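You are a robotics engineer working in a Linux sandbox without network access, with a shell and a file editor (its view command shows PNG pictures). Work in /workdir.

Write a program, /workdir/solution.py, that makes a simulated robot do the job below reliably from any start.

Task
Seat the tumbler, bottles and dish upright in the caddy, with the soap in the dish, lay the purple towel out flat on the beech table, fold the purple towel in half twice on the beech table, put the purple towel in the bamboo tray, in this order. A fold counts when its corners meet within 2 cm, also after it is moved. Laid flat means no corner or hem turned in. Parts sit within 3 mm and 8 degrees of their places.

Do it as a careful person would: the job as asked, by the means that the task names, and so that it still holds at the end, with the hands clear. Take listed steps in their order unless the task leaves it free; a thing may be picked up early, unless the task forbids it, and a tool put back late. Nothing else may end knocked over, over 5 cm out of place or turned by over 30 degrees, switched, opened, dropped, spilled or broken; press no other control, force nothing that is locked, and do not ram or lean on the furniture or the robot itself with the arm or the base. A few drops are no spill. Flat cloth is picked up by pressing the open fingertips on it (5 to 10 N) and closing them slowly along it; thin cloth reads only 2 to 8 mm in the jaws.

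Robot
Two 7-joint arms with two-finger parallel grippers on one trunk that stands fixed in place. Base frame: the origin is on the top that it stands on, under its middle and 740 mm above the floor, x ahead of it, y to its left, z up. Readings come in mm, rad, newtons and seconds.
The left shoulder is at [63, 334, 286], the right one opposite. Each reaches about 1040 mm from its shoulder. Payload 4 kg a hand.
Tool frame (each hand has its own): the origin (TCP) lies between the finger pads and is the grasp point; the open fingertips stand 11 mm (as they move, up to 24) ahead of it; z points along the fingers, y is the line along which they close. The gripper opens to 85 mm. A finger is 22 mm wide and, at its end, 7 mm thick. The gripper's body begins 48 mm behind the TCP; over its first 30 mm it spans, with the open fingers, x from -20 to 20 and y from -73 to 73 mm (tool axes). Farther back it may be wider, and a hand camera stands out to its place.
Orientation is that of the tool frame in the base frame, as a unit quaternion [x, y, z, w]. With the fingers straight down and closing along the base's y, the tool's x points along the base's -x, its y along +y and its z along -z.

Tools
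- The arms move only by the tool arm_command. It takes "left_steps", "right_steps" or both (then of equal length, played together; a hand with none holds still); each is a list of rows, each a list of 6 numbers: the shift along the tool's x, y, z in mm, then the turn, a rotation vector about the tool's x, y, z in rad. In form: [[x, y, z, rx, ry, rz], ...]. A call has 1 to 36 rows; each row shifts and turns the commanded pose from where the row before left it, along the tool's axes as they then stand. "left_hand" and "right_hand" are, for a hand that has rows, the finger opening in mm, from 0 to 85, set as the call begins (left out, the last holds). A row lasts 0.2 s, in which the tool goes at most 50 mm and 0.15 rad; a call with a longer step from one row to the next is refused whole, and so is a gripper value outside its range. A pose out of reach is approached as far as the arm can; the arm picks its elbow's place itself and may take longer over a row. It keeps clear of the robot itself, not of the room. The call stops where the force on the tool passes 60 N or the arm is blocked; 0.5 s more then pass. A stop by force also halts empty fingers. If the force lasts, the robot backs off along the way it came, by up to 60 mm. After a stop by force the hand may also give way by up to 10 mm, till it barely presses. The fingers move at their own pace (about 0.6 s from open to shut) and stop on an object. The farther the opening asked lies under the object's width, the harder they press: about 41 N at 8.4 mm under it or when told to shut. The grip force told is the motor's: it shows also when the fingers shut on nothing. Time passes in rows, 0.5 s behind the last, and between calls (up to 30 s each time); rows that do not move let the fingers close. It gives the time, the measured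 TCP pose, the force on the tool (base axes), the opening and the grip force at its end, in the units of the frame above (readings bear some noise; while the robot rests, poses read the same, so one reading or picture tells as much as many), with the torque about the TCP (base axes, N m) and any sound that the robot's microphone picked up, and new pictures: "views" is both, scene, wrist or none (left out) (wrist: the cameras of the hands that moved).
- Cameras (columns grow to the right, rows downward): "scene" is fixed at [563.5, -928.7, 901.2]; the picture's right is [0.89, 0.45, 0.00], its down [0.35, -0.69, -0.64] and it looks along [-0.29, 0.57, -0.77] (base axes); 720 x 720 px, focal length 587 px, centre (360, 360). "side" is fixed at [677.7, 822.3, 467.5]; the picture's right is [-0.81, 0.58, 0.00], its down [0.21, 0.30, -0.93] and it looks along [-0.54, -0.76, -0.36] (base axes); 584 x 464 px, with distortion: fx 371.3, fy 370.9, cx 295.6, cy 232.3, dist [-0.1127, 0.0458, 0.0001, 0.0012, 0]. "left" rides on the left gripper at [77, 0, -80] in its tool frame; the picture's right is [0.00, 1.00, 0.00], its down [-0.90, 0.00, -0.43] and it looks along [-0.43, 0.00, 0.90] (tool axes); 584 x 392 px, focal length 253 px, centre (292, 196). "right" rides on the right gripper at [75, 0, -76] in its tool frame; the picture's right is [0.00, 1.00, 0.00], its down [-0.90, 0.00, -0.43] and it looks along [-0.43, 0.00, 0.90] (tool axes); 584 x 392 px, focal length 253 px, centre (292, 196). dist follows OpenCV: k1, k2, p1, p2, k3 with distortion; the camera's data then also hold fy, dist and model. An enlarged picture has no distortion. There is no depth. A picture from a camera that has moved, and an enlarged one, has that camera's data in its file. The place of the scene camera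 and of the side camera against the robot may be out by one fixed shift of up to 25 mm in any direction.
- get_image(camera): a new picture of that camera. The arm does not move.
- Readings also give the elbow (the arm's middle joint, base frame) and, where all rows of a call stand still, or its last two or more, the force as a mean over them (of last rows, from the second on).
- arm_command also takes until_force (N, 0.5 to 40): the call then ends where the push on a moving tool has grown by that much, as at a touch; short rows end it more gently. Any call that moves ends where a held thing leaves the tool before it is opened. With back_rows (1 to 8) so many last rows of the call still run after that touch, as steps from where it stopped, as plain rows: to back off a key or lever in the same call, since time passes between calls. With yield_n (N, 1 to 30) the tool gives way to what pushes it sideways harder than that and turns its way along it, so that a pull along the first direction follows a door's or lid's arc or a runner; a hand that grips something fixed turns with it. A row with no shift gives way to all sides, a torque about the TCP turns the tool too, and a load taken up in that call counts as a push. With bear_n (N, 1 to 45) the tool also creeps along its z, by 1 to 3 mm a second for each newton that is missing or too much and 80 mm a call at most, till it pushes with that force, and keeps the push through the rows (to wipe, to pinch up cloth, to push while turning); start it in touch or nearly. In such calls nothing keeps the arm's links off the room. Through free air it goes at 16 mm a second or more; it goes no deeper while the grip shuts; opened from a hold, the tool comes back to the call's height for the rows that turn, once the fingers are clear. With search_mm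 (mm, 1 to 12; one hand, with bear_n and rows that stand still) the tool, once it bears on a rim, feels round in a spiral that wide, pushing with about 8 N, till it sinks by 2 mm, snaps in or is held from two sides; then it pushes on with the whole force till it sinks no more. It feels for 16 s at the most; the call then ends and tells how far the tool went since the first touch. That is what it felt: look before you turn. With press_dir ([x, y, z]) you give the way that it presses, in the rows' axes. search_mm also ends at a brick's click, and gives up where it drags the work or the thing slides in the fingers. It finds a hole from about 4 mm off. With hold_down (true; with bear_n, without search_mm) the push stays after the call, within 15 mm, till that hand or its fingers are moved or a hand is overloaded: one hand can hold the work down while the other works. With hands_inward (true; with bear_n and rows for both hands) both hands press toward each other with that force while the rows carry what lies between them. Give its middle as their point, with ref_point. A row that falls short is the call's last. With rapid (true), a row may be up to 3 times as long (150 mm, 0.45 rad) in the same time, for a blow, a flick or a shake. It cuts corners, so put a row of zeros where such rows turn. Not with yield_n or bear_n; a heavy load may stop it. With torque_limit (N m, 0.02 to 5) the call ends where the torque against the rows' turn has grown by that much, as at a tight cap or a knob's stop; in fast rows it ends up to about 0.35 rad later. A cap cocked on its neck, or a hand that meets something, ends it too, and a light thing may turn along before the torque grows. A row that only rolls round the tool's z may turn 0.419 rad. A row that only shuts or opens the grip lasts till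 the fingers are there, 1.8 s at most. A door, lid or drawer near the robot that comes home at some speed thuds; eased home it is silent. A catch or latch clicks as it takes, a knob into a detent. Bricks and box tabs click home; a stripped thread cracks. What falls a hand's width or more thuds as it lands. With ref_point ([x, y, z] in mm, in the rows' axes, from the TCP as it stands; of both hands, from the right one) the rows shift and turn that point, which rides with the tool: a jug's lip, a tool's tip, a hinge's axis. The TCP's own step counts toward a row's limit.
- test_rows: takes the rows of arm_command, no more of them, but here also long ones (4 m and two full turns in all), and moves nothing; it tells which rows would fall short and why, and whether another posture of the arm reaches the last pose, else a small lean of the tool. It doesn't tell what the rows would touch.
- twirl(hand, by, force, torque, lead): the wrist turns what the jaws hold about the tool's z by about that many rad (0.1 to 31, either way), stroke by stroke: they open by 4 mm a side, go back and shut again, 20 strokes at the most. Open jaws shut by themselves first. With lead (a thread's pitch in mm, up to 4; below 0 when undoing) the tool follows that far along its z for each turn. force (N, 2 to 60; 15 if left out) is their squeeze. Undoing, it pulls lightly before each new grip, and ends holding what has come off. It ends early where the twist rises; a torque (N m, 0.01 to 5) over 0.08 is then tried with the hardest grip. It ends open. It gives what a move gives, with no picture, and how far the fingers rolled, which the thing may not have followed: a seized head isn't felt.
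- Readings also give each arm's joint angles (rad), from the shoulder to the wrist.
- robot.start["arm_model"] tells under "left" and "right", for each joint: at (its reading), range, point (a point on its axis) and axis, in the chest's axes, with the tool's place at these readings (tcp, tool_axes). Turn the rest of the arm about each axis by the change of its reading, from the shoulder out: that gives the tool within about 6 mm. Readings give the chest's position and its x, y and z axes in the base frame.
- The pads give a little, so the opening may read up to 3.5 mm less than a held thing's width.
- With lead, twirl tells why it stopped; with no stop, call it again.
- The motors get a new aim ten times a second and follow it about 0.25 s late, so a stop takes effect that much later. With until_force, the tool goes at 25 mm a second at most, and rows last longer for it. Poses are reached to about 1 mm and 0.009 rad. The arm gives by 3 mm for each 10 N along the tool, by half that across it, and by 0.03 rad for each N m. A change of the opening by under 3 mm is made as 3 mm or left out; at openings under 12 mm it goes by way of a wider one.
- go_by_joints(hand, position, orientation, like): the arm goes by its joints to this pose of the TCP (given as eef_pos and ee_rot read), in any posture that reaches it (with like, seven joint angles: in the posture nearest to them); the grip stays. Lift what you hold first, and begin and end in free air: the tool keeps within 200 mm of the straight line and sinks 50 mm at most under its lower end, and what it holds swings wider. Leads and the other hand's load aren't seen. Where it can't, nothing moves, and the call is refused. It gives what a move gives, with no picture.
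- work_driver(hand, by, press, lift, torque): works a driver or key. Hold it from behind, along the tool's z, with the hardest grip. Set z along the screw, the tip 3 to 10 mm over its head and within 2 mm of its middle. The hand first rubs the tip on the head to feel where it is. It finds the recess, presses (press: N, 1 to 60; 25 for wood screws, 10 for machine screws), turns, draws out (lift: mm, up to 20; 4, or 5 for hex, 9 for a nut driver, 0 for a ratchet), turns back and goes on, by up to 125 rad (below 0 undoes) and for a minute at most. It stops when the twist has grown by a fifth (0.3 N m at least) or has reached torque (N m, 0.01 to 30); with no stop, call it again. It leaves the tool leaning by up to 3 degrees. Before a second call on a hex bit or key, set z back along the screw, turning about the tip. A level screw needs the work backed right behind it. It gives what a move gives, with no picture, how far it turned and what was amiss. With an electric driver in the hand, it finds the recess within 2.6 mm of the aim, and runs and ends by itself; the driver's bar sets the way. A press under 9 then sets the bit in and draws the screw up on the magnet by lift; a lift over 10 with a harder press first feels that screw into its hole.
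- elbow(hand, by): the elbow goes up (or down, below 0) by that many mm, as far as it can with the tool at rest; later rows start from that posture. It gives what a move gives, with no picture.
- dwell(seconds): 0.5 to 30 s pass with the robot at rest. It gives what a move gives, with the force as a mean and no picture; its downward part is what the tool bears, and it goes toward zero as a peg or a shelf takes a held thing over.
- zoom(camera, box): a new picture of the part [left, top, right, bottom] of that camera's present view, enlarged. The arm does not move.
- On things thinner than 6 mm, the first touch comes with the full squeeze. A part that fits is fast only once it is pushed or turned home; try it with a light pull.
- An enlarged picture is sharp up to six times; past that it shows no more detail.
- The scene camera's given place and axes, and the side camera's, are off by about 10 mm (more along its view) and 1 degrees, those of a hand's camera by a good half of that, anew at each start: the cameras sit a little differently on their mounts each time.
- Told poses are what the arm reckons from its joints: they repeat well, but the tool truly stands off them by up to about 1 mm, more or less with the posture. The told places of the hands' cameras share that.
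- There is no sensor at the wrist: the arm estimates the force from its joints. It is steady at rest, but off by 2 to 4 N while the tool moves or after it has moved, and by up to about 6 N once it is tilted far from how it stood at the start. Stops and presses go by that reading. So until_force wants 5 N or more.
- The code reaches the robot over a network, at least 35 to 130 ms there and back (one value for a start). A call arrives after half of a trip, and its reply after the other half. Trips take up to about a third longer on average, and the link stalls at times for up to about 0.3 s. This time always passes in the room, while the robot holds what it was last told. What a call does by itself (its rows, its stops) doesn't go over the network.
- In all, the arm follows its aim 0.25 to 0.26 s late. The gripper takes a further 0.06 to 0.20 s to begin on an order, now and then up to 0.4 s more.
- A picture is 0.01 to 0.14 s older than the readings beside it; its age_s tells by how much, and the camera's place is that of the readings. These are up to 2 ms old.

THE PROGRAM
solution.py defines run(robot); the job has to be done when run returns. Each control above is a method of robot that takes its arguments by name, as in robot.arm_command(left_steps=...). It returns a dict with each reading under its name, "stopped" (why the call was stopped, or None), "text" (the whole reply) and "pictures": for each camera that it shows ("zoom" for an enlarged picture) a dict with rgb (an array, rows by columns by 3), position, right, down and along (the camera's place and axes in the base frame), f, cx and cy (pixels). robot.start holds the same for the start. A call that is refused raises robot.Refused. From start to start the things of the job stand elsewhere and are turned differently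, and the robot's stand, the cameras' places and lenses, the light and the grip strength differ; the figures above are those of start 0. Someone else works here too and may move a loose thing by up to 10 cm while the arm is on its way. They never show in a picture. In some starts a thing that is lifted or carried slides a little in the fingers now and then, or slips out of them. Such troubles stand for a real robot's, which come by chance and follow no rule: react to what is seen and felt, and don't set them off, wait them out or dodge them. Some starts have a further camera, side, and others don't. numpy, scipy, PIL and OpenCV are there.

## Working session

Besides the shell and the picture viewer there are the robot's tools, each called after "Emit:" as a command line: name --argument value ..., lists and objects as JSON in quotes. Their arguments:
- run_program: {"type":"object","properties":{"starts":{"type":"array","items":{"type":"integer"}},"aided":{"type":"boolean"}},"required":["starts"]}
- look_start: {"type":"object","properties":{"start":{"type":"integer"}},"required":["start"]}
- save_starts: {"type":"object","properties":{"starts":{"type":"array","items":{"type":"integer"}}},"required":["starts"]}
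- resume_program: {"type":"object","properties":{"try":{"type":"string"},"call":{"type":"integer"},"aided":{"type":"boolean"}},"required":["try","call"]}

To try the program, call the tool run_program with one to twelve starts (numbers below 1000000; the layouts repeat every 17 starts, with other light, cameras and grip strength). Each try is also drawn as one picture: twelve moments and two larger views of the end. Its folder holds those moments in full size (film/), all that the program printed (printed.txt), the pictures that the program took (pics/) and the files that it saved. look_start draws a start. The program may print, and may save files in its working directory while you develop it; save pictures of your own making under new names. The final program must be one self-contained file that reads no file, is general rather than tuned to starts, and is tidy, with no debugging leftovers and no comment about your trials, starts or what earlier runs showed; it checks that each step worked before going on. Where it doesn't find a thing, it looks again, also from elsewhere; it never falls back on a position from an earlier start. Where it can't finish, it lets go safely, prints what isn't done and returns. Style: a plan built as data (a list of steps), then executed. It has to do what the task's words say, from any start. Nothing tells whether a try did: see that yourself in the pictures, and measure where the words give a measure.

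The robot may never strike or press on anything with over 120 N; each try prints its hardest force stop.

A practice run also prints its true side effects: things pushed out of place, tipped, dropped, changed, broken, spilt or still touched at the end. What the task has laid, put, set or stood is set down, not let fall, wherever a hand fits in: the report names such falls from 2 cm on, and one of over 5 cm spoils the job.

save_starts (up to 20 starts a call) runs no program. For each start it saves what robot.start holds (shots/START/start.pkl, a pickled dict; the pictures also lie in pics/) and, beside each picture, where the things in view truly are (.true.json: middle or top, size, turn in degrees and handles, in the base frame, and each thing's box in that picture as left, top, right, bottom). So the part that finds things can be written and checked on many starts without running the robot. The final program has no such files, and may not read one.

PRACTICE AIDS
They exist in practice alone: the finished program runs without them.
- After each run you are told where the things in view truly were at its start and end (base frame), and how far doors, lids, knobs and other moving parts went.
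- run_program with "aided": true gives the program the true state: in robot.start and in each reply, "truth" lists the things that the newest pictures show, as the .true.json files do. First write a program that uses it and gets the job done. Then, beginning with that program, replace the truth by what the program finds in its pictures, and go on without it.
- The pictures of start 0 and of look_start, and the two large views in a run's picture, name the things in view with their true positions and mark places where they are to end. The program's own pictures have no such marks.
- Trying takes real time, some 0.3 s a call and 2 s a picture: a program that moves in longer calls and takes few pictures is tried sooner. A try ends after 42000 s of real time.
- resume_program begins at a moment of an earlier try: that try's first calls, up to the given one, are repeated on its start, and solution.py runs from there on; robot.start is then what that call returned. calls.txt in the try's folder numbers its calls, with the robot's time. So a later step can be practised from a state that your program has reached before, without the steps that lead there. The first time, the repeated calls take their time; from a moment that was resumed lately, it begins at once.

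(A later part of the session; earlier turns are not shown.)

```bash
cd /workdir; sed -n 1,420p dev/p3_towel.py
```

```text
# ---------------------------------------------------------------- seeing the towel

TOWEL_LONG, TOWEL_SHORT, CLOTH = 497., 300., 4.

# A convex corner of an outline: where it is, its angle, its index on the outline and the directions of its sides.
Corner = namedtuple('Corner', 'point angle index sides')


class Edge(namedtuple('Edge', 'start end whole')):
    """A straight stretch of an outline, with the cloth on its left; `whole` if it is a full side of the towel."""

    @property
    def size(self):
        return length(self.end - self.start)

    @property
    def outward(self):
        return -across(unit(self.end - self.start))


def cloth_mask(view):
    """The patch of purplish pixels that holds the most surely purple ones."""
    red, green, blue = view.logs()
    sure = ndimage.binary_opening((red + blue - 2 * green > 0.3) & (blue > red - 0.05), iterations=2)
    likely = ndimage.binary_opening((red + blue - 2 * green > 0.22) & (blue > green - 0.02) & (red > green + 0.03))
    labels, _ = ndimage.label(sure | likely)
    areas = np.bincount(labels[sure], minlength=1)
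    if areas.max() < 600:
        raise Trouble('the towel is not in view')
    return ndimage.binary_fill_holes(labels == areas.argmax())


def tip_ray(view, distance):
    """The line of sight to the middle of the lowest finger's length of a hanging cloth."""
    rays = view.ray(np.argwhere(cloth_mask(view))[:, ::-1])
    lowest = rays[np.argmin(rays[:, 2] / length(rays[:, :2]))]
    return unit(rays[length(rays - lowest) < 42 / distance].mean(axis=0))


def meeting_point(origins, rays):
    """The point nearest to some lines of sight, and its greatest distance from one of them."""
    aside = np.eye(3) - np.einsum('ni,nj->nij', rays, rays)
    point = np.linalg.solve(aside.sum(axis=0), np.einsum('nij,nj->i', aside, origins))
    return point, length(np.einsum('nij,nj->ni', aside, point - origins)).max()


def shading_steps(image):
    """The sharp part of an image's slope along its rows."""
    return ndimage.gaussian_filter(image, 1.4, order=(0, 1)) - ndimage.gaussian_filter(image, (1.4, 4), order=(0, 1))


class Outline:
    """The outline of the purple cloth in a view, taken as lying at the given height."""

    SPACING = 2.

    def __init__(self, view, height=CLOTH):
        self.view, self.height = view, height
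        contours, _ = cv2.findContours(cloth_mask(view).astype(np.uint8), cv2.RETR_EXTERNAL, cv2.CHAIN_APPROX_NONE)
        pixels = max(contours, key=len)[::-1, 0].astype(float)
        pixels = self._sharpened(ndimage.gaussian_filter1d(pixels, 1., axis=0, mode='wrap'))
        points = view.on_plane(pixels, height)[:, :2]
        if cross(points, np.roll(points, -1, axis=0)).sum() < 0:
            points = points[::-1]
        points = np.vstack([points, points[:1]])
        arc = np.r_[0, np.cumsum(length(np.diff(points, axis=0)))]
        self.points = np.array([np.interp(np.arange(0, arc[-1], self.SPACING), arc, c) for c in points.T]).T
        self.seen = view.clear(view.pixel(lifted(self.points, height)))
        moments = cv2.moments(self.points.astype(np.float32))
        self.area = moments['m00']
        self.middle = np.array([moments['m10'], moments['m01']]) / self.area

    def _sharpened(self, pixels):
        """Moves each outline pixel to where the colour changes most."""
        rgb = cv2.GaussianBlur(self.view.rgb.astype(np.float32), (0, 0), 0.8)
        tint = (rgb[..., 2] - rgb[..., 1]) / (rgb.sum(axis=2) + 30)
        normal = across(unit(np.roll(pixels, -2, axis=0) - np.roll(pixels, 2, axis=0)))
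        offsets = np.arange(-3, 3.1, 0.5)
        change = np.abs(np.gradient(sample(tint, pixels[:, None] + offsets[:, None] * normal[:, None]), axis=1)) ** 2
        shift = change @ offsets / (change.sum(axis=1) + 1e-9)
        return pixels + ndimage.gaussian_filter1d(shift, 1., mode='wrap')[:, None] * normal

    def along(self, index, start, stop):
        """Indices of the outline from `start` to `stop` mm past an index (before it, where negative)."""
        steps = np.arange(abs(start), abs(stop) + 1, self.SPACING) * np.sign(stop) / self.SPACING
        return (index + steps.astype(int)) % len(self.points)

    def inward(self, index, span=50):
        """The direction that halves the outline's angle at an index."""
        ends = self.points[[self.along(index, span, span)[0], self.along(index, span, -span)[0]]]
        back, ahead = unit(ends - self.points[index])[::-1]
        return direction(bearing(ahead) + (bearing(back) - bearing(ahead)) % 360 / 2)

    def depth(self, point):
        """How far inside the outline a point lies."""
        return cv2.pointPolygonTest(self.points.astype(np.float32), tuple(map(float, point)), True)

    def corners(self, least, most):
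        """Sharp convex corners with straight edges."""
        before, after = (np.roll(self.points, k, axis=0) - self.points for k in (12, -12))
        bend = np.degrees(np.arctan2(cross(after, before), np.sum(after * before, axis=1))) % 360
        found = []
        for index in np.flatnonzero((bend == ndimage.minimum_filter1d(bend, 25, mode='wrap')) & (bend < 135)):
            sides = [self.along(index, 8, reach) for reach in (50, -50)]
            if not all(self.seen[side].all() for side in sides):
                continue
            lines = [fit_line(self.points[side]) for side in sides]
            (p, u, rough_u), (q, v, rough_v) = lines
            angle = np.degrees(np.arccos(np.clip(u @ v, -1, 1)))
            if not least < angle < most or max(rough_u, rough_v) > 2.:
                continue
            point = p + u * cross(q - p, v) / cross(u, v)
            if length(point - self.points[index]) < 9:
                found.append(Corner(point, angle, index, (u, v)))
        return found

    def straight_run(self, index, way, tolerance=10.):
        """Where the outline stops running straight from an index, forward or back (way 1 or -1)."""
        indices = self.along(index, 8, way * 540)
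        for count in range(20, len(indices), 2):
            points = self.points[indices[:count]]
            chord = unit(points[-1] - points[0])
            if np.abs(cross(chord, points - points[0])).max() > tolerance or not self.seen[indices[count]]:
                break
        return self.points[indices[count - 6]]

    def seam(self, start, way):
        """How sharply the shading steps across the line from a point on, as it does along the edge of an upper layer."""
        grid = start + np.arange(30, 110, 2)[:, None, None] * way + np.arange(-16, 16, 0.5)[:, None] * across(way)
        shade = sample(self.view.logs(0.6).mean(axis=0), self.view.pixel(lifted(grid, self.height + CLOTH)))
        return np.median(np.abs(shading_steps(shade)).max(axis=1))

    def edges(self):
        """The straight stretches that begin at a square corner and are long enough to hold the towel by."""
        corners, found = self.corners(75, 105), []
        for corner, way in product(corners, (1, -1)):
            end = self.straight_run(corner.index, way)
            mates = [c.point for c in corners if length(c.point - end) < 30]
            end = mates[0] if mates else end
            size = length(end - corner.point)
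            whole = bool(mates) and min(abs(size - TOWEL_LONG), abs(size - TOWEL_SHORT)) < 15
            if size > 190:
                found.append(Edge(*(corner.point, end)[::way], whole))
        return found

    def rectangle(self):
        """The least rectangle round the outline: middle, direction of its side nearest to x, and its two sizes."""
        middle, sizes, angle = cv2.minAreaRect(self.points.astype(np.float32))
        quarters = round(angle / 90)
        return np.array(middle), direction(angle - 90 * quarters), np.array(sizes[::-1] if quarters % 2 else sizes)

    def quadrangle(self):
        """Where the lines along the four sides meet: the rear right corner, then on round to the left."""
        middle, way, sizes = self.rectangle()
        local, lines = (self.points - middle) @ np.column_stack([way, across(way)]), []
        for axis, sign in ((0, -1), (1, -1), (0, 1), (1, 1)):
            side = (sign * local[:, axis] > 0) & (np.abs(local[:, 1 - axis]) < sizes[1 - axis] / 2 - 30)
            lines.append(fit_line(self.points[side])[:2])
        return np.array([p + u * cross(q - p, v) / cross(u, v) for (p, u), (q, v) in zip(lines, lines[1:] + lines[:1])])

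    def is_oblong(self, sizes, slack):
        """Whether the outline is a rectangle of these sizes, the first along x, with all its corners out."""
        if not self.seen.all() or np.abs(self.rectangle()[2] - sizes).max() > 40:
            return False
        corners = self.quadrangle()
        sides = np.roll(corners, -1, axis=0) - corners
        strays = np.abs([cross(unit(side), self.points - corner) for side, corner in zip(sides, corners)]).min(axis=0)
        NOTE('oblong', length(sides), np.diff(length(corners[:2] - corners[2:])), strays.max(), np.array([-self.depth(c) for c in corners]))
        return max(np.abs(length(sides) - np.tile(sizes, 2)).max(), strays.max(), *(-self.depth(c) - 2 for c in corners),
                   np.ptp(length(corners[:2] - corners[2:])) / 2.5) < slack


def track(points, shift, outlines):
    """Points of a cloth's rim have slid by about `shift`: returns a function that tells where any point has gone."""
    middle = points.mean(axis=0)
    shown = [outline.view.clear(outline.view.pixel(lifted(points + shift, outline.height)), 12) for outline in outlines]

    def moved(change, what):
        return middle + shift + change[:2] + (what - middle) @ turn((0, 0, change[2]))[:2, :2].T

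    def misses(change):
        depths = [outline.depth(point) for outline, use in zip(outlines, shown) for point in moved(change, points[use])]
        return np.r_[depths, change / (10, 10, 2)]

    def slopes(change):
        return np.column_stack([misses(change + step) - misses(change - step) for step in np.eye(3)]) / 2

    change = np.zeros(3)
    for scale in (15, 3):
        change = least_squares(misses, change, slopes, loss='cauchy', f_scale=scale).x
    NOTE('track', change, np.sum(shown, axis=1), np.mean(np.abs(misses(change)) < 3))
    return partial(moved, change)


def layer_corners(view, corner, sides, height, stagger):
    """The corners of a folded cloth's layers in a close view from above, measured along `sides`, the top layer's first.
    Its edges are the innermost sharp steps in the shading; other layers show as tips of the outline, and a hidden one
    is taken to end `stagger` short of them along the first side."""
    scale, slants = np.arange(-20, 80, 0.5), np.arange(-0.3, 0.31, 0.02)
    grid = np.stack(np.meshgrid(scale, scale, indexing='ij'), axis=-1)
    pixels = view.pixel(lifted(corner + grid @ sides, height))
    cloth, shade = sample(cloth_mask(view).astype(float), pixels) > 0.5, sample(view.logs(0.6).mean(axis=0), pixels)
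    shade[~ndimage.binary_erosion(cloth, iterations=2, border_value=1)] = np.median(shade[cloth]) - 0.6
    rows, edges = np.flatnonzero(np.abs(scale - 35) < 18), []
    for image in (shade.T, shade):
        lines = np.arange(len(scale))[:, None, None] + slants[:, None] * (rows - rows.mean())
        strength = np.abs(sample(shading_steps(image), np.stack(np.broadcast_arrays(lines, rows), axis=-1)).mean(axis=-1))
        first = max(np.flatnonzero(strength.max(axis=1) > 0.011).max() - 10, 0)
        line, slant = np.unravel_index(strength[first:].argmax(), strength[first:].shape)
        edges.append((scale[first + line] - 35 * slants[slant], slants[slant]))
    (a, slant_a), (b, slant_b) = edges
    tips = [grid[cloth][np.argmin(grid[cloth] @ direction(angle))] for angle in range(20, 71, 10)]
    points = np.vstack([np.linalg.solve([[1, -slant_a], [-slant_b, 1]], [a, b]), *tips, tips[3] + (stagger, 0)])
    NOTE('spread', points[0], np.unique(points[1:], axis=0).tolist())
    return points


def fit_line(points):
    """A point of the best line, its direction from the first point to the last, and the points' scatter about it."""
    middle = points.mean(axis=0)
    way = np.linalg.svd(points - middle, full_matrices=False)[2][0]
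    way = way * np.sign(way @ (points[-1] - points[0]))
    return middle, way, cross(way, points - middle).std()


# ---------------------------------------------------------------- handling the towel

FINGERTIP = 23.     # ahead of the TCP
PINCH_OPENING, PINCH_FORCE, HEM_INSET = 60, 9, 42.
STACK_OPENING, TOP_LAYER_OPENING = 80, 50
STACK_SLIDE = 48.
DRAWN = 30.     # how far a pinch at an edge draws the cloth in
HALVED, QUARTERED = (247., 300.), (249., 153.)
CORNERS_APART = 19.5
ROCK, STROKE = 5., 24.
TRAY_INSIDE, TRAY_FLOOR = np.array([288., 188.]), 6.
UPRIGHT = np.zeros(2)
FLAT_REAR = 64.
HANG_X, HANG_Y, HANG_HEIGHT, TIP_HEIGHT = 440., -50., 775., 240.

# A fold carries the edge between the `near` corners (the right hand's, then the left's) over onto the `far` ones. The
# hands pinch at `grips` and let go at `aims`, each given as (inward from its corner, along the edge toward the left hand).
# `fullness` shapes their arc. The outer layer of the second fold has the longer way round and falls short; the first
# fold is laid a little askew, which shares that out between the upper and the lower half of the stack.
Fold = namedtuple('Fold', 'layers near far opening grips aims fullness')
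FIRST_FOLD = Fold(1, (1, 2), (0, 3), 60, ((24.5, 16), (24.5, -16)), ((64, 2), (62, -19)),
                  (0.96, 0.85, 0.9, 0.8, 0.8, 1))
SECOND_FOLD = Fold(2, (2, 3), (1, 0), STACK_OPENING, ((28, 28), (28, -16)), ((73.5, 32), (73.5, -11)),
                   (0.96, 0.92, 0.9, 0.93, 0.97, 1))


def fingertip(pose):
    return pose.position + FINGERTIP * pose.axes[:, 2]


def level(hand, position, roll, tilt=90., swing=0.):
    """A pose that points toward the other arm's side, with the camera below (roll 0) or above (roll 180)."""
    return Pose(np.array(position, float), 180 + swing + SIDE[hand] * (90 - roll), tilt * direction(swing - 90 * SIDE[hand]))


def from_the_front(hang, x, y):
    """Legs that hang a cloth down before the table and draw it over the front edge till the hands are at (x, y)."""
    up = [(TABLE_FRONT - 30, y, hang + 45)] + 4 * [(TABLE_FRONT + 55, y, hang + 45)] + [(TABLE_FRONT + 55, y, hang - 50)]
    out = [(TABLE_FRONT + 40 - hang + slope * share * hang, y, share * hang)
           for share, slope in ((0.7, 0.85), (0.47, 0.7), (0.24, 0.6))]
    return up, out + [(x + 50, y, CLOTH + 36), (x - 3, y, CLOTH + 24), (x, y, CLOTH + 8)]


def with_a_sweep(hang, start, end):
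    """Legs that hang a cloth over `start`, brush its hem along the table, and draw it down till the hands are at `end`."""
    start, end = np.array(start, float), np.array(end, float)
    way = unit(end - start)
    return ([(*(start + 60 * way), hang + 50), (*start, hang + 35)],
            [(*(start + 100 * way), hang - 35), (*(end - 30 * way), CLOTH + 36), (*(end + 3 * way), CLOTH + 24), (*end, CLOTH + 8)])


class TowelWork:
    """Works the towel in the free lane of the table between the caddy (at y = low) and the tray (at y = high)."""

    def __init__(self, arms):
        self.arms, self.tray = arms, None
        self.low = self.high = self.middle = self.flat_y = self.fold_y = 0.
        self.spot, self.view = None, None       # where the towel is expected, and its picture if it has lain still since
        self.corners = {}                       # where its layers' corners were seen in that time
        self.hangs = self.lays = 0              # how often it has been hung up, and laid out since then
        self.folded = False
        self.overhang = 0.                      # how far the last fold juts out over the corners that it hides
        self.stagger = 0.                       # how far apart the corners were that the second fold covers
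        self.slack = 0.                         # added to what the checks allow, as the tries go by

    # ---- looking

    def mark_out(self, caddy):
        """Finds the tray and the lane, and has the hands keep off the caddy from now on."""
        self.low = caddy.place(CUBE * caddy.kind.size / 2)[:, 1].max()
        self.arms.move({RIGHT: self.arms.reachable(RIGHT, (400, self.low - 100, 330), 180)})
        self.arms.obstacles = np.vstack([TRUNK_SHAPE] + [balls(*caddy.place([(-110, 0, z), (110, 0, z)]), 42) for z in (14, 64)])
        self.find_tray()
        self.spot = (330, self.flat_y)

    def find_tray(self):
        """Looks for the tray where it was last seen, then from further places."""
        arms, views = self.arms, []
        first = self.tray.position[:2] if self.tray else np.array([390., 250.])
        for shifts in (((0, 70), (0, -40)), ((-60, 230), (40, -170))):
            for shift in shifts:
                arms.move({LEFT: arms.reachable(LEFT, (*(first + shift), 340), 270)}, openings={LEFT: WIDE_OPEN}, rest=1)
                views.append(arms.view(LEFT))
            tray, share = find_rims(TRAY, views)
            NOTE('tray', tray.position, bearing(tray.axes[:, 0]), share)
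            if share > 0.5:
                break
        else:
            raise Trouble('the tray was not found')
        self.tray = Thing(TRAY, tray.position * (1, 1, 0), turn((0, 0, wrap(2 * bearing(tray.axes[:, 0])) / 2)))
        self.high = self.tray.points[:, 1].min() - 3
        self.middle = (self.low + self.high) / 2
        self.flat_y = float(np.clip(-60., self.low + 180, self.high - 165))
        self.fold_y = float(np.clip(-50., self.low + 230, self.high - 192))

    def has_lane(self):
        return self.tray is not None and self.high - self.low > TOWEL_SHORT + 40

    def park(self, hand):
        return self.arms.reachable(hand, (400, self.middle + 340 * SIDE[hand], 330), 180)

    def park_both(self):
        self.arms.move({hand: self.park(hand) for hand in HANDS})
        for hand in HANDS:
            self.arms.straighten(hand)

    def is_parked(self):
        return all(length(self.arms.position(hand) - self.park(hand).position) < 30 for hand in HANDS)

    def onlooker(self, spot):
        return LEFT if spot[1] > self.high - 100 else RIGHT

    def survey(self):
        """The view that shows most of the towel, taken with the hands empty."""
        arms, spot, outlines = self.arms, self.spot, []
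        spares = [(430, self.high), (430, self.low), (200, self.middle), (330, self.middle)]
        for yaw, height in ((270, 370), (180, 420), (270, 440), (180, 440), (270, 440)):
            hand = self.onlooker(spot)
            arms.move({hand: arms.reachable(hand, (*(spot - 20 * direction(yaw)), height), yaw),
                       OTHER[hand]: self.park(OTHER[hand])}, openings={hand: WIDE_OPEN})
            try:
                outlines.append(Outline(arms.view(hand)))
            except Trouble:
                spares.append(spares.pop(0))
                spot = spares[-1]
                continue
            if outlines[-1].seen.all() or len(outlines) == 3:
                break
            spot = np.clip(outlines[-1].middle, (220, self.low), (480, self.high + 100))
        if not outlines:
            raise Trouble('the towel was not found')
        return max(outlines, key=lambda outline: (outline.seen.all(), outline.area)).view

    def outline(self, height=CLOTH):
        self.view = self.view or self.survey()
        return Outline(self.view, height)

    def expect(self, x, y):
        """Notes that the towel is about to be moved to there."""
        self.spot, self.view, self.corners = (x, y), None, {}

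    def is_free(self, point, margin):
        return self.low + margin < point[1] < self.high - margin and 60 + margin < point[0] < TABLE_FRONT - margin

    def within_tray(self, points, margin):
        return np.all(np.abs((points - self.tray.position[:2]) @ self.tray.axes[:2, :2]) < TRAY_INSIDE / 2 - margin)

    # ---- holding

    def holds(self, hand):
        return 0.9 < self.arms.opening(hand) < 45

    def carry(self, paths, step=35., **options):
        self.arms.move(paths, step=step, **options)
        if not all(self.holds(hand) for hand in paths):
            raise Trouble('the cloth slipped out')

    def pinch(self, paths, opening=PINCH_OPENING, force=PINCH_FORCE, slide=np.zeros(3)):
        """Brings the open fingertips down along the paths, presses them on the cloth and shuts them.
        With a `slide`, the hands come down that far short of the paths and make it up as they shut."""
        arms = self.arms
        paths = {hand: [offset(pose, -slide) for pose in path] for hand, path in paths.items()}
        for extra in (0, 4, 7):
            arms.move(paths, openings={hand: opening + extra for hand in paths})
            arms.grip({hand: opening + extra for hand in paths}, rows=2, bear_n=force + extra)
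            if slide.any():
                arms.move({hand: offset(arms.pose(hand), slide) for hand in paths}, step=25, rest=3,
                          openings={hand: 0 for hand in paths}, bear_n=force + extra)
            else:
                arms.grip({hand: 0 for hand in paths}, bear_n=force + extra)
            paths = {hand: [arms.shifted(hand, 20 * UP), path[-1]] for hand, path in paths.items()
                     if not 1.8 < arms.opening(hand) < 45}
            if not paths:
                return
        raise Trouble('the jaws caught no cloth')

    def release(self, hands, opening=WIDE_OPEN, follow=(0., 0.)):
        """Lets go, moving by `follow` as the fingers open and keeping the lower finger off the table, and rises."""
        arms = self.arms
        arms.move({hand: arms.shifted(hand, (*follow, opening / 2 * abs(arms.axes(hand)[2, 1]))) for hand in hands},
                  step=10, rest=2, openings={hand: opening for hand in hands})
        self.rise(hands)

    def rise(self, hands):
        paths = {hand: [self.arms.shifted(hand, 70 * UP), self.arms.in_the_open(hand, 260)] for hand in hands}
        for _ in range(3):
            with suppress(Slip):    # cloth that clings to an open finger ends the move as it comes off
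                return self.arms.move(paths)

    def withdraw(self, hands):
        """Opens and parks some hands one by one; a hand that is hemmed in waits for the other."""
        arms = self.arms
        for hand in 2 * sorted(hands, key=lambda h: -arms.position(h)[2]):
            with suppress(Trouble):
```

```bash
cd /workdir; sed -n 420,835p dev/p3_towel.py; cat dev/p4_plan.py
```

```text
            with suppress(Trouble):
                arms.move({hand: offset(arms.pose(hand), max(0, 200 - arms.position(hand)[2]) * UP)}, openings={hand: WIDE_OPEN})
                arms.move({hand: self.park(hand)})

    def put_down(self):
        """Lowers whatever cloth the hands hold onto the lane, lets go and takes the hands away."""
        arms = self.arms
        self.expect(*self.spot)
        holding = [hand for hand in HANDS if self.holds(hand)]
        if holding and max(arms.position(hand)[2] for hand in holding) > 90:
            self.withdraw(set(HANDS) - set(holding))
            aside = min(130, length(arms.position(LEFT) - arms.position(RIGHT)) / 2) * (len(holding) - 1)
            self.expect(370, self.middle)
            with suppress(Trouble):
                arms.move({hand: [arms.reachable(hand, (370, self.middle + aside * SIDE[hand], z),
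                                                 180 + 90 * SIDE[hand] * (aside > 0))
                                  for z in (420, 70)] for hand in holding}, step=35)
        if holding:
            arms.grip({hand: 60 for hand in holding})
        self.withdraw(HANDS)

    # ---- from a heap to a towel folded along its diagonal

    def hang_from(self, outline):
        """One hand pinches the towel and holds it up: a heap at another end at each try, a folded towel
        by its top layer where the corners meet. Returns that hand."""
        arms = self.arms
        way, inset, height, opening = (225, 70, 18, TOP_LAYER_OPENING) if self.folded else (137 * self.hangs, 40, 12, PINCH_OPENING)
        self.hangs, self.lays, self.folded = self.hangs + (not self.folded), 0, False
        spots = {index: outline.points[index] + inset * outline.inward(index) for index in range(0, len(outline.points), 3)}
        free = [index for index, spot in spots.items() if self.is_free(spot, 40) or self.within_tray(spot, 48)]
        if not free:
            raise Trouble('no part of the towel lies free')
        index = max(free, key=lambda i: outline.points[i] @ direction(way))
        hand = LEFT if length(spots[index] - SHOULDER[LEFT][:2]) < 690 else RIGHT
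        yaw = easier_yaw(hand, spots[index], bearing(outline.inward(index)))
        floor, top = (TRAY_FLOOR, 480) if self.within_tray(spots[index], 0) else (0, 330)
        self.park_both()
        self.pinch({hand: [arms.reachable(hand, (*spots[index], z + floor), yaw, direction(yaw), ahead=FINGERTIP)
                           for z in (180, 60, height)]}, opening)
        self.carry({hand: [arms.at_height(hand, top), level(hand, (HANG_X, HANG_Y, HANG_HEIGHT), 180)]}, rest=4)
        return hand

    def take_tip(self, hand):
        """Takes the lowest tip of the towel that hangs from the other hand, and returns the distance between the grips."""
        arms, holder, side = self.arms, OTHER[hand], SIDE[hand]

        def sight(shift):
            arms.move({hand: level(hand, (HANG_X + shift, HANG_Y + 190 * side, TIP_HEIGHT + 55), 0)},
                      openings={hand: WIDE_OPEN}, rest=1)
            view = arms.view(hand)
            return view.origin, tip_ray(view, 270)

        for swing in (0, 0, 35, 35, -35, -35):
            if swing:
                self.carry({holder: level(holder, arms.position(holder), 180, swing=swing)}, rest=8)
            origin, ray = sight(0)
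            rise = TIP_HEIGHT - origin[2] - ray[2] * (HANG_Y - origin[1]) / ray[1]
            lift = np.clip(arms.position(holder)[2] + (max(rise, -130) if rise < 25 else rise + 30), 470, HANG_HEIGHT + 40)
            self.carry({holder: level(holder, (HANG_X, HANG_Y, lift), 180, swing=swing)}, rest=2)
            if rise < -130 and lift > 470:
                continue
            tip, miss = meeting_point(*map(np.array, zip(sight(-80), sight(80))))
            if miss > 12 or length(tip - (HANG_X, HANG_Y, TIP_HEIGHT)) > 150 or tip[2] < 200:
                continue
            arms.move({hand: [level(hand, tip + (0, back * side, 0), 0) for back in (110, 50, -5)]}, step=30)
            arms.grip({hand: 0})
            if self.holds(hand):
                return length(arms.position(hand) - arms.position(holder))
        raise Trouble('the hanging tip was not caught')

    def hand_over(self, hand, distance):
        """Both hands hold the towel: this one takes it up, and the other lets go."""
        arms, other, aside = self.arms, OTHER[hand], max(60., 0.25 * distance)
        self.carry({hand: [level(hand, (HANG_X, HANG_Y + aside * SIDE[hand], 520), 90),
                           level(hand, (HANG_X, HANG_Y, HANG_HEIGHT), 180)],
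                    other: [level(other, (HANG_X, HANG_Y + aside * SIDE[other], 520), 90),
                            level(other, (HANG_X, HANG_Y + 1.6 * aside * SIDE[other], HANG_HEIGHT - 0.65 * distance), 0, 70)]})
        arms.grip({other: WIDE_OPEN})
        arms.move({other: arms.pose(other)._replace(position=arms.position(other) - 50 * arms.axes(other)[:, 2])}, rest=3)

    def lay_diagonal(self, distance):
        """The hands hold opposite corners: the towel is drawn out and laid down doubled, which bares a short edge."""
        arms, angle = self.arms, 72
        line, ahead = direction(angle), direction(angle - 90)
        yaws = {LEFT: angle + 180, RIGHT: angle + 40}
        end = np.array([400, max(self.low + 80, -260)])
        self.carry({hand: arms.reachable(hand, (400, -20 + 0.36 * distance * SIDE[hand], 480), yaws[hand],
                                         lean=np.array([0., -35. * SIDE[hand]])) for hand in HANDS})

        def places(*stations):
            return {RIGHT: [arms.reachable(RIGHT, (*(end - back * ahead), z), yaws[RIGHT]) for back, z in stations],
                    LEFT: [arms.reachable(LEFT, (*(end - back * ahead + (distance - 8) * line), max(z, 70)), yaws[LEFT])
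                           for back, z in stations]}
        self.carry(places((200, 420), (280, 350)), rest=3)
        self.carry(places((280, 290), (240, 235), (110, 110), (0, 42)))
        self.release([LEFT])

    def lay_by_ear(self):
        """The right hand holds a corner of the doubled towel: the left takes the next one, and they lay the towel out."""
        arms, held = self.arms, self.arms.position(RIGHT)[:2]
        arms.move({LEFT: arms.reachable(LEFT, (*(held + (-90, 270)), 260), 270)}, openings={LEFT: WIDE_OPEN})
        outline = Outline(arms.view(LEFT))
        ears = [corner for corner in outline.corners(70, 110)
                if 140 < length(corner.point - held) < TOWEL_SHORT + 10 and self.is_free(corner.point, 40)]
        if not ears:
            raise Trouble('no corner lies next to the held one')
        ear = min(ears, key=lambda corner: corner.point[0])
        along, inward = sorted(ear.sides, key=lambda side: side @ (ear.point - held))
        point, hang = ear.point + 16 * along + HEM_INSET * inward, TOWEL_LONG - 50
        plan = self.plan_hold([point, point + 250 * along], 82, from_the_front(hang, FLAT_REAR + 45, self.flat_y), holding=RIGHT)
        for leg, hand in product(plan[1:], HANDS):      # the pinch lies farther down the towel than the other grip
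            leg[hand] = [offset(pose, -20 * SIDE[hand] * min(pose.position[2] / hang, 1) * UP) for pose in leg[hand]]
        notch = outline.straight_run(ear.index, 1 if inward is ear.sides[0] else -1, 5.)
        NOTE('seams', outline.seam(notch, unit(held - notch)) * 1000, outline.seam(notch, inward) * 1000)
        if plan and outline.seam(notch, unit(held - notch)) > 3 * outline.seam(notch, inward):
            # The corner is the lower layer's, so the long edge would hang folded in; turning the hands swings it open.
            for hand, spin in ((LEFT, 33), (RIGHT, -60)):
                above, place = plan[1][hand][1], (TABLE_FRONT - 40, self.flat_y) + 121 * SIDE[hand] * direction(115)
                plan[1][hand][2:2] = 6 * [arms.reachable(hand, (*place, above.position[2]), above.yaw + spin)]
        self.drape(plan, (-10, 0), holding=RIGHT)

    def open_up(self, outline):
        """A hanging towel ends in a corner, and one that hangs from a corner ends in the opposite one."""
        hand = OTHER[self.hang_from(outline)]
        distance = self.take_tip(hand)
        for _ in range(5):
            self.hand_over(hand, distance)
            hand = OTHER[hand]
            distance = self.take_tip(hand)
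            if distance > 495 and hand == LEFT:
                self.lay_diagonal(distance)
                return self.lay_by_ear()
        raise Trouble('no two opposite corners were caught')

    # ---- two hands side by side

    def abreast(self, stations, span, flips, tip=(0., 0.), pinching=False):
        """Paths for the fingertips of both hands; a station is the place midway and the bearing from right to left."""
        paths = {hand: [] for hand in HANDS}
        for point, height, angle in stations:
            line = direction(angle)
            for spread in range(0, 31, 5):
                poses = {hand: self.arms.reachable(hand, (*(point + SIDE[hand] * span / 2 * line), height),
                                                   angle + flips[hand], line if pinching else None,
                                                   tip - SIDE[hand] * spread * line, FINGERTIP) for hand in HANDS}
                if arms_gap(poses) > 15:
                    break
            else:
                raise Trouble('the hands would touch')
            for hand, pose in poses.items():
                paths[hand].append(pose._replace(position=pose.position + 11 * np.sin(np.radians(length(pose.lean))) * UP))
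        return paths

    def plan_abreast(self, span, *legs, holding=None):
        """Paths for legs of stations, each with its lean, with the hands turned as suits them best; empty if none do."""
        plans = []
        for flips in ({LEFT: a, RIGHT: b + 20 * (holding == RIGHT)} for a, b in product((0, 180), repeat=2)):
            try:
                paths = [self.abreast(stations, span - 3 * (n > 0), flips, tip, n == 0) for n, (stations, tip) in enumerate(legs)]
            except Trouble:
                continue
            if holding and abs(wrap(paths[0][holding][0].yaw - self.arms.pose(holding).yaw)) > 90:
                continue
            poses = {hand: [pose for path in paths for pose in path[hand]] for hand in HANDS}
            twist = np.abs(np.unwrap([[last_joint(hand, p) for p in poses[hand]] for hand in HANDS], period=360)).max()
            if twist < 160:
                plans.append((twist / 10 + sum(length(path[hand][-1].lean) for path in paths for hand in HANDS), paths))
        return min(plans, key=lambda plan: plan[0], default=(0, []))[1]

    def plan_hold(self, points, final, legs, thickness=CLOTH, holding=None, lift=100, tip=UPRIGHT):
        """Plans to pinch the towel across the line through two points and to carry it along legs of places;
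        `final` is then the bearing from the right hand to the left."""
        first = final + wrap(2 * (bearing(points[1] - points[0]) - final)) / 2
        middle = np.mean(points, axis=0)
        legs = [([(np.array(place[:2]), place[2], final) for place in places], UPRIGHT) for places in legs]
        legs[0][0][:0] = [(middle, lift, first)] if lift else []
        down = [(middle, z, first) for z in (200, 50, thickness - 1)]
        return self.plan_abreast(length(points[1] - points[0]), (down, tip), *legs, holding=holding)

    def take(self, plan, holding=None, **pinching):
        """Carries out the first two legs of a plan: the pinch and the lift."""
        if not plan:
            raise Trouble('the hands cannot take this hold')
        if not holding:
            self.park_both()
        self.pinch({hand: path for hand, path in plan[0].items() if hand != holding}, **pinching)
        self.carry(plan[1], rest=3)

    def drape(self, plan, follow, **taking):
        self.take(plan, **taking)
        self.carry(plan[2], step=30)
        self.release(HANDS, PINCH_OPENING + 10, follow)

    # ---- laying flat

    def hem_points(self, outline, edge):
        """The places nearest to an edge's ends where both fingers land on cloth that lies on the table."""
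        along, inward, points = unit(edge.end - edge.start), -edge.outward, []
        for end, way in ((edge.start, along), (edge.end, -along)):
            for distance in range(16, 130, 4):
                rim = outline.points[np.argmin(length(outline.points - end - distance * way)
                                               + 3 * np.abs((outline.points - end) @ way - distance))]
                point = rim + HEM_INSET * inward
                fingers = [point + k * PINCH_OPENING / 2 * inward for k in (-1, 1)]
                if outline.depth(fingers[1]) > 12 and all(self.is_free(f, 0) for f in fingers):
                    points.append(point)
                    break
        return points if len(points) == 2 and length(points[1] - points[0]) > 165 else None

    def plan_lay(self, points, edge):
        """Plans to hang the towel from a short edge and lay it out along x, with that hem hanging over the table's front."""
        along = unit(edge.end - edge.start)
        y = self.flat_y + np.sign(along[1]) * ((np.mean(points, axis=0) - (edge.start + edge.end) / 2) @ along)
        hang = TOWEL_LONG - HEM_INSET - PINCH_OPENING / 2
        return self.plan_hold(points, 90, with_a_sweep(hang, (115, max(y, -80)), (TABLE_FRONT + 20, y)))

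    def draw_back(self, edge):
        """Presses two fingertips on the towel near its rear edge and slides it into its place."""
        arms, along = self.arms, unit(edge.start - edge.end)
        down, back = {}, {}
        for hand in HANDS:
            start = (edge.start + edge.end) / 2 - 35 * across(along) + 100 * SIDE[hand] * along
            end = np.array([FLAT_REAR + 35, self.flat_y + 100 * SIDE[hand]])
            last = arms.reachable(hand, (*end, CLOTH + 4), 180, lean=np.array([-15., 0.]), ahead=FINGERTIP)
            down[hand] = [last._replace(position=last.position + (*(start - end), rise)) for rise in (150, 40, 2)]
            back[hand] = np.r_[end - start, 0]
        self.park_both()
        arms.move(down, openings={hand: 0 for hand in HANDS})
        arms.grip({hand: 0 for hand in HANDS}, rows=2, bear_n=8)
        arms.move({hand: arms.pose(hand)._replace(position=arms.position(hand) + back[hand]) for hand in HANDS},
                  step=10, bear_n=8)
        self.rise(HANDS)

    def spread(self):
        """Brings the towel a stage nearer to lying flat, by the means that suits how it lies."""
        outline = self.outline()
        edges = [edge for edge in outline.edges() if edge.size < TOWEL_SHORT + 25 and outline.area > 90000]
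        NOTE('edges', *[(e.start.round().tolist(), e.end.round().tolist(), e.whole) for e in edges])
        self.slack += 0.2
        self.expect(330, self.flat_y)
        self.folded &= outline.area < 85000
        for edge in edges:
            if (edge.whole and edge.outward[0] < -0.9 and max(edge.start[0], edge.end[0]) > FLAT_REAR + 12
                    and outline.points[:, 0].max() > TABLE_FRONT + 5):
                return self.draw_back(edge)
        for edge in sorted(edges, key=lambda e: -2 * e.whole - e.size / 1000 - 1.2 * e.outward[0]):
            points = self.lays < 2 and self.hem_points(outline, edge)
            plan = points and self.plan_lay(points, edge)
            if plan:
                self.lays += 1
                return self.drape(plan, (30, 0))
        return self.open_up(outline)

    def is_flat(self):
        outline = self.outline()
        return (outline.is_oblong((TOWEL_LONG, TOWEL_SHORT - 3), 7 + self.slack)
                and outline.points[:, 0].max() < TABLE_FRONT + 12)

    # ---- folding

    def fold_over(self, fold, pull=(0., 0.)):
        """Pinches an edge, draws the towel along by `pull`, and lays the edge where the opposite one is then seen."""
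        arms, height = self.arms, fold.layers * CLOTH
        outline = self.outline(height)
        near, far = outline.quadrangle()[[fold.near, fold.far], :]
        way, line = unit(np.mean(far - near, axis=0)), unit(far[1] - far[0])
        points, goals, drawn = near + np.dot(fold.grips, (way, line)), far + np.dot(fold.aims, (-way, line)), pull - DRAWN * way
        start, end = points.mean(axis=0) + pull, goals.mean(axis=0) + drawn
        crease, radius = (start + end) / 2, length(end - start) / 2
        arc = [(*(crease - share * radius * np.cos(angle) * way), share * radius * np.sin(angle) + rise)
               for angle, share, rise in zip(np.radians([30, 60, 90, 120, 150, 180]), fold.fullness,
                                             np.linspace(2 * height, 11 * fold.layers + 12, 6))]
        plan = self.plan_hold(points, bearing(line), (arc[:3], arc[3:]), height, lift=0, tip=2.5 * fold.layers * way)
        self.expect(*(crease + radius * way * 0.65))
        self.take(plan, opening=fold.opening, force=PINCH_FORCE + fold.layers - 1)
        rim = outline.points[(outline.points - far[1]) @ way > -45]
        moved = track(rim[::3], drawn, [Outline(arms.view(hand), height) for hand in HANDS])
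        shifts = {hand: np.r_[goal - fingertip(plan[2][hand][-1])[:2], 0] for hand, goal in zip((RIGHT, LEFT), moved(goals))}
        NOTE('far', *moved(far), 'shifts', *shifts.values())
        self.carry({hand: [offset(pose, shifts[hand]) for pose in plan[2][hand]] for hand in HANDS}, step=20)
        self.folded, self.lays = True, 0
        self.overhang = np.inf
        self.brush_open(way, {LEFT: 11 * fold.layers + 1, RIGHT: 15 * fold.layers - 3})
        laid = self.outline(1.5 * height + 2).quadrangle()[fold.far, :]
        NOTE('overhang', *(laid - moved(far)))
        self.overhang = length(laid - moved(far))[fold.layers - 1:].max()

    def brush_open(self, way, tops):
        """Lets go of the hem that the pinch has turned up, and turns it down like a page with the shut fingers."""
        arms = self.arms
        arms.grip({hand: PINCH_OPENING for hand in HANDS}, rows=2)
        poses = arms.poses()

        def stroke(*stations):
            return {hand: [arms.reachable(hand, (*(fingertip(pose)[:2] + ahead * way), tops[hand] + rise), pose.yaw,
                                          lean=pose.lean, ahead=FINGERTIP)
                           for ahead, rise in stations] for hand, pose in poses.items()}
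        arms.move(stroke((0, 47), (-33, 47)), step=25)
        LOOK(arms)
        arms.grip({hand: 0 for hand in HANDS})
        arms.move(stroke((-33, 1), (-5, 1), (25, 8), (50, 11), (85, 7)), step=10)
        LOOK(arms)
        self.rise(HANDS)

    def fold_lengthwise(self):
        """Folds the front half back, after drawing the towel so far forward that the fold comes to lie near the table's edge."""
        rear, self.stagger = self.outline().quadrangle()[[0, 3]].mean(axis=0), 0.
        self.fold_over(FIRST_FOLD, (TABLE_FRONT - HALVED[0] - DRAWN - 30, self.fold_y) - rear)

    def is_halved(self):
        outline = self.outline(2 * CLOTH)
        return (outline.is_oblong(HALVED, 16 + self.slack) and outline.points[:, 1].max() < self.high - 28
                and self.overhang < CORNERS_APART - 1
                and all(self.corner_gap(index, 2 * CLOTH) < CORNERS_APART for index in (3, 0)))

    def fold_across(self):
        """Folds the left half onto the right, and draws the top layer out if it falls short."""
        self.stagger = np.ptp(self.corners[0][:-1, 0])
        self.fold_over(SECOND_FOLD)
        for _ in range(3):
            if not (self.lies_quartered() and CORNERS_APART - 1 < self.corner_gap(0, 4 * CLOTH) < 40):
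                break
            self.draw_out(0, 4 * CLOTH)

    def lies_quartered(self):
        return self.overhang < CORNERS_APART - 3 and self.outline(3 * CLOTH).is_oblong(QUARTERED, 17 + self.slack)

    def is_quartered(self):
        return self.lies_quartered() and self.corner_gap(0, 4 * CLOTH) < CORNERS_APART

    # ---- where the corners meet

    def corner_frame(self, index, height):
        """A corner of the folded towel's outline, numbered as in its quadrangle, and the directions of its two sides."""
        corners = self.outline(height).quadrangle()
        return corners[index], unit(corners[[(index + 1) % 4, index - 1]] - corners[index])

    def corner_gap(self, index, height):
        """Looks straight down on a corner, and returns the greatest distance between the layers' corners there."""
        if index not in self.corners:
            arms, (corner, sides) = self.arms, self.corner_frame(index, height)
            hand, lean = self.onlooker(self.outline(height).middle), np.array([0., 12.])
            place = np.r_[corner, 330] - tool_axes(270, lean) @ arms.lenses[hand].origin
            arms.move({hand: arms.reachable(hand, place, 270, lean=lean), OTHER[hand]: self.park(OTHER[hand])},
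                      openings={hand: WIDE_OPEN}, rest=1)
            view = arms.view(hand, lifted(corner + (30 + 50 * CUBE[:, :2]) @ sides, height))
            self.corners[index] = layer_corners(view, corner, sides, height, self.stagger)
            NOTE('corner', index, corner + self.corners[index][0] @ sides)
        return length(self.corners[index][:, None] - self.corners[index]).max()

    def draw_out(self, index, height):
        """Walks the top layer toward the corner that lies farthest from its own. The hand rests on its outer finger
        while the inner one gathers some cloth, and then on the inner one while the outer spreads that out."""
        arms, (corner, sides), (top, *others) = self.arms, self.corner_frame(index, height), self.corners[index]
        short = unit(max(others - top, key=length))
        way, spot = unit(short @ sides), corner + (top + 18 + PINCH_OPENING / 2 * np.abs(short)) @ sides
        hand = self.onlooker(self.outline(height).middle)
        yaw = easier_yaw(hand, spot, bearing(way) + 90)

        def rocked(point, angle):
            return arms.reachable(hand, point, yaw, across(way), angle * way, FINGERTIP)
        self.expect(*self.spot)
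        arms.move({hand: [rocked((*spot, 1.5 * height + rise), -ROCK) for rise in (120, 12, -4)]}, openings={hand: PINCH_OPENING})
        for angle, opening, slide in ((-ROCK, PINCH_OPENING - STROKE, STROKE / 2), (ROCK, PINCH_OPENING, STROKE / 4)):
            arms.move({hand: rocked(fingertip(arms.pose(hand)), angle)}, rest=2, bear_n=8)
            arms.move({hand: offset(arms.pose(hand), np.r_[slide * way, 0])}, rest=2, openings={hand: opening}, bear_n=8)
        self.rise([hand])

    # ---- into the tray

    def put_in(self):
        """Pinches the folded towel along its last fold, and draws it down into the tray with its hems trailing."""
        middle, along, sizes = self.outline(4 * CLOTH).rectangle()
        self.park_both()
        self.find_tray()
        centre, axis, aside = self.tray.position[:2], self.tray.axes[:2, 0], self.tray.axes[:2, 1]
        spot = middle + (sizes[1] / 2 - 55 - STACK_SLIDE) * across(along)
        legs = [[(*(centre + y * aside), z) for y, z in leg] for leg in ([(-62, 105)], [(-56, 78), (-38, 56), (-14, 38), (-4, 31)])]
        plans = (self.plan_hold(spot + np.outer((-apart, apart), along), bearing(sign * axis), legs, 4 * CLOTH + 2)
                 for apart, sign in product((85, 95, 105), (1, -1)))
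        plan = next(filter(None, plans), [])
        self.expect(*middle)
        self.take(plan, opening=STACK_OPENING, force=PINCH_FORCE + 3, slide=np.r_[-STACK_SLIDE * across(along), 0])
        self.expect(*centre)
        self.carry(plan[2], step=10)
        self.smooth_out(aside)

    def smooth_out(self, aside):
        """Tips the ridge that the hands hold over toward the hems, which slides the top layer out over the others.
        The finger on that side then pins the hems, and the other draws the ridge out toward the fold."""
        arms, poses = self.arms, self.arms.poses()

        def pin(angle, opening):
            """From the TCP to the tip of the finger that pins."""
            tipping = turn(np.r_[-angle * across(aside), 0])
            return tipping @ np.r_[-(opening / 2 + 3.5) * aside, -finger_reach(opening)]

        def tipped(before, after, shift):
            return {hand: Pose(arms.position(hand) + pin(*before) - pin(*after) + shift, pose.yaw, pose.lean + after[0] * aside)
                    for hand, pose in poses.items()}
        self.carry(tipped((0, 18), (25, 18), (*(-13 * aside), 4)), swing=5)
        self.carry(tipped((25, 18), (50, 18), (*(-12 * aside), -10)), swing=5)
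        arms.grip({hand: 0 for hand in HANDS}, rows=3, bear_n=PINCH_FORCE + 3)
        stages = (50, 18), (50, 36), (50, 54), (25, 54), (0, 54), (0, STACK_OPENING)
        for before, after in zip(stages, stages[1:]):
            with suppress(Slip):
                arms.move(tipped(before, after, (*-aside, -2)), step=6, swing=5, rest=1,
                          openings={hand: after[1] for hand in HANDS}, bear_n=PINCH_FORCE + 3)
        self.rise(HANDS)

    def is_in_tray(self):
        outline = self.outline(TRAY_FLOOR + 3 * CLOTH)
        NOTE('in tray', *outline.rectangle(), outline.area)
        return (self.within_tray(outline.points, -4) and np.abs(outline.rectangle()[2] - QUARTERED).max() < 40
                and self.overhang < CORNERS_APART - 3 and self.corner_gap(0, TRAY_FLOOR + 4 * CLOTH) < CORNERS_APART)


# ---------------------------------------------------------------- the plan

# A step of the job. `is_done` checks its result, and `recover` frees the hands after trouble. A step that
# `builds_on` the one before needs that one's result to hold when it is tried again.
Step = namedtuple('Step', 'name act is_done recover tries builds_on', defaults=[False])
SETBACKS = (Trouble, ArithmeticError, LookupError, ValueError, cv2.error)     # the others come of useless pictures
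TIME_LIMIT = 1600.    # seconds
CALIBRATION_SPOTS = {RIGHT: np.array([350., -480., 380.]), LEFT: np.array([380., 60., 380.])}


def make_plan(arms):
    caddy, towel = CaddyWork(arms), TowelWork(arms)
    return [
        Step('calibrate the hand cameras', partial(arms.calibrate, CALIBRATION_SPOTS), arms.is_calibrated, arms.lift_clear, 3),
        Step('find the caddy and its parts', caddy.measure_up, caddy.is_measured, arms.lift_clear, 3),
        *[Step(f'seat part {count} of 6 in the caddy', caddy.seat_next, partial(caddy.has_seated, count), caddy.recover, 8)
          for count in range(1, 7)],
        Step('find the tray', lambda: towel.mark_out(caddy.caddy), towel.has_lane, arms.lift_clear, 3),
        Step('lay the towel out flat', towel.spread, towel.is_flat, towel.put_down, 30),
        Step('fold the towel in half', towel.fold_lengthwise, towel.is_halved, towel.put_down, 8, builds_on=True),
        Step('fold the towel in half again', towel.fold_across, towel.is_quartered, towel.put_down, 8, builds_on=True),
        Step('put the towel in the tray', towel.put_in, towel.is_in_tray, towel.put_down, 6, builds_on=True),
        Step('free the view of the caddy', towel.park_both, towel.is_parked, arms.lift_clear, 3),
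        Step('see that the parts still sit in the caddy', caddy.look_over, partial(caddy.has_seated, 6), caddy.recover, 4),
        Step('take the hands clear', towel.park_both, towel.is_parked, arms.lift_clear, 3)]


def holds(step):
    try:
        return step.is_done()
    except SETBACKS as trouble:
        print(f'Check of "{step.name}": {trouble}')
        return False


def execute(plan, clock):
    """Carries out the steps, each till its check holds. Returns those that could not be done."""
    index, tries = 0, Counter()
    while index < len(plan) and tries[index] < plan[index].tries and clock() < TIME_LIMIT:
        step = plan[index]
        tries[index] += 1
        try:
            step.act()
        except SETBACKS as trouble:
            print(f'Step "{step.name}": {trouble}')
            NOTE('TROUBLE', trouble)
            with suppress(*SETBACKS):
                step.recover()
        if holds(step):
            print(f'{clock():.0f} s, done: {step.name}')
            index += 1
            continue
        while plan[index].builds_on and not holds(plan[index - 1]):
            index -= 1
    return plan[index:]


def run(robot):
    arms = Arms(robot)
    undone = execute(make_plan(arms), lambda: arms.state['time'])
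    if undone:
        arms.lift_clear()
        print('Not done: ' + '; '.join(step.name for step in undone) + '.')
    else:
        print('The job is done.')
```

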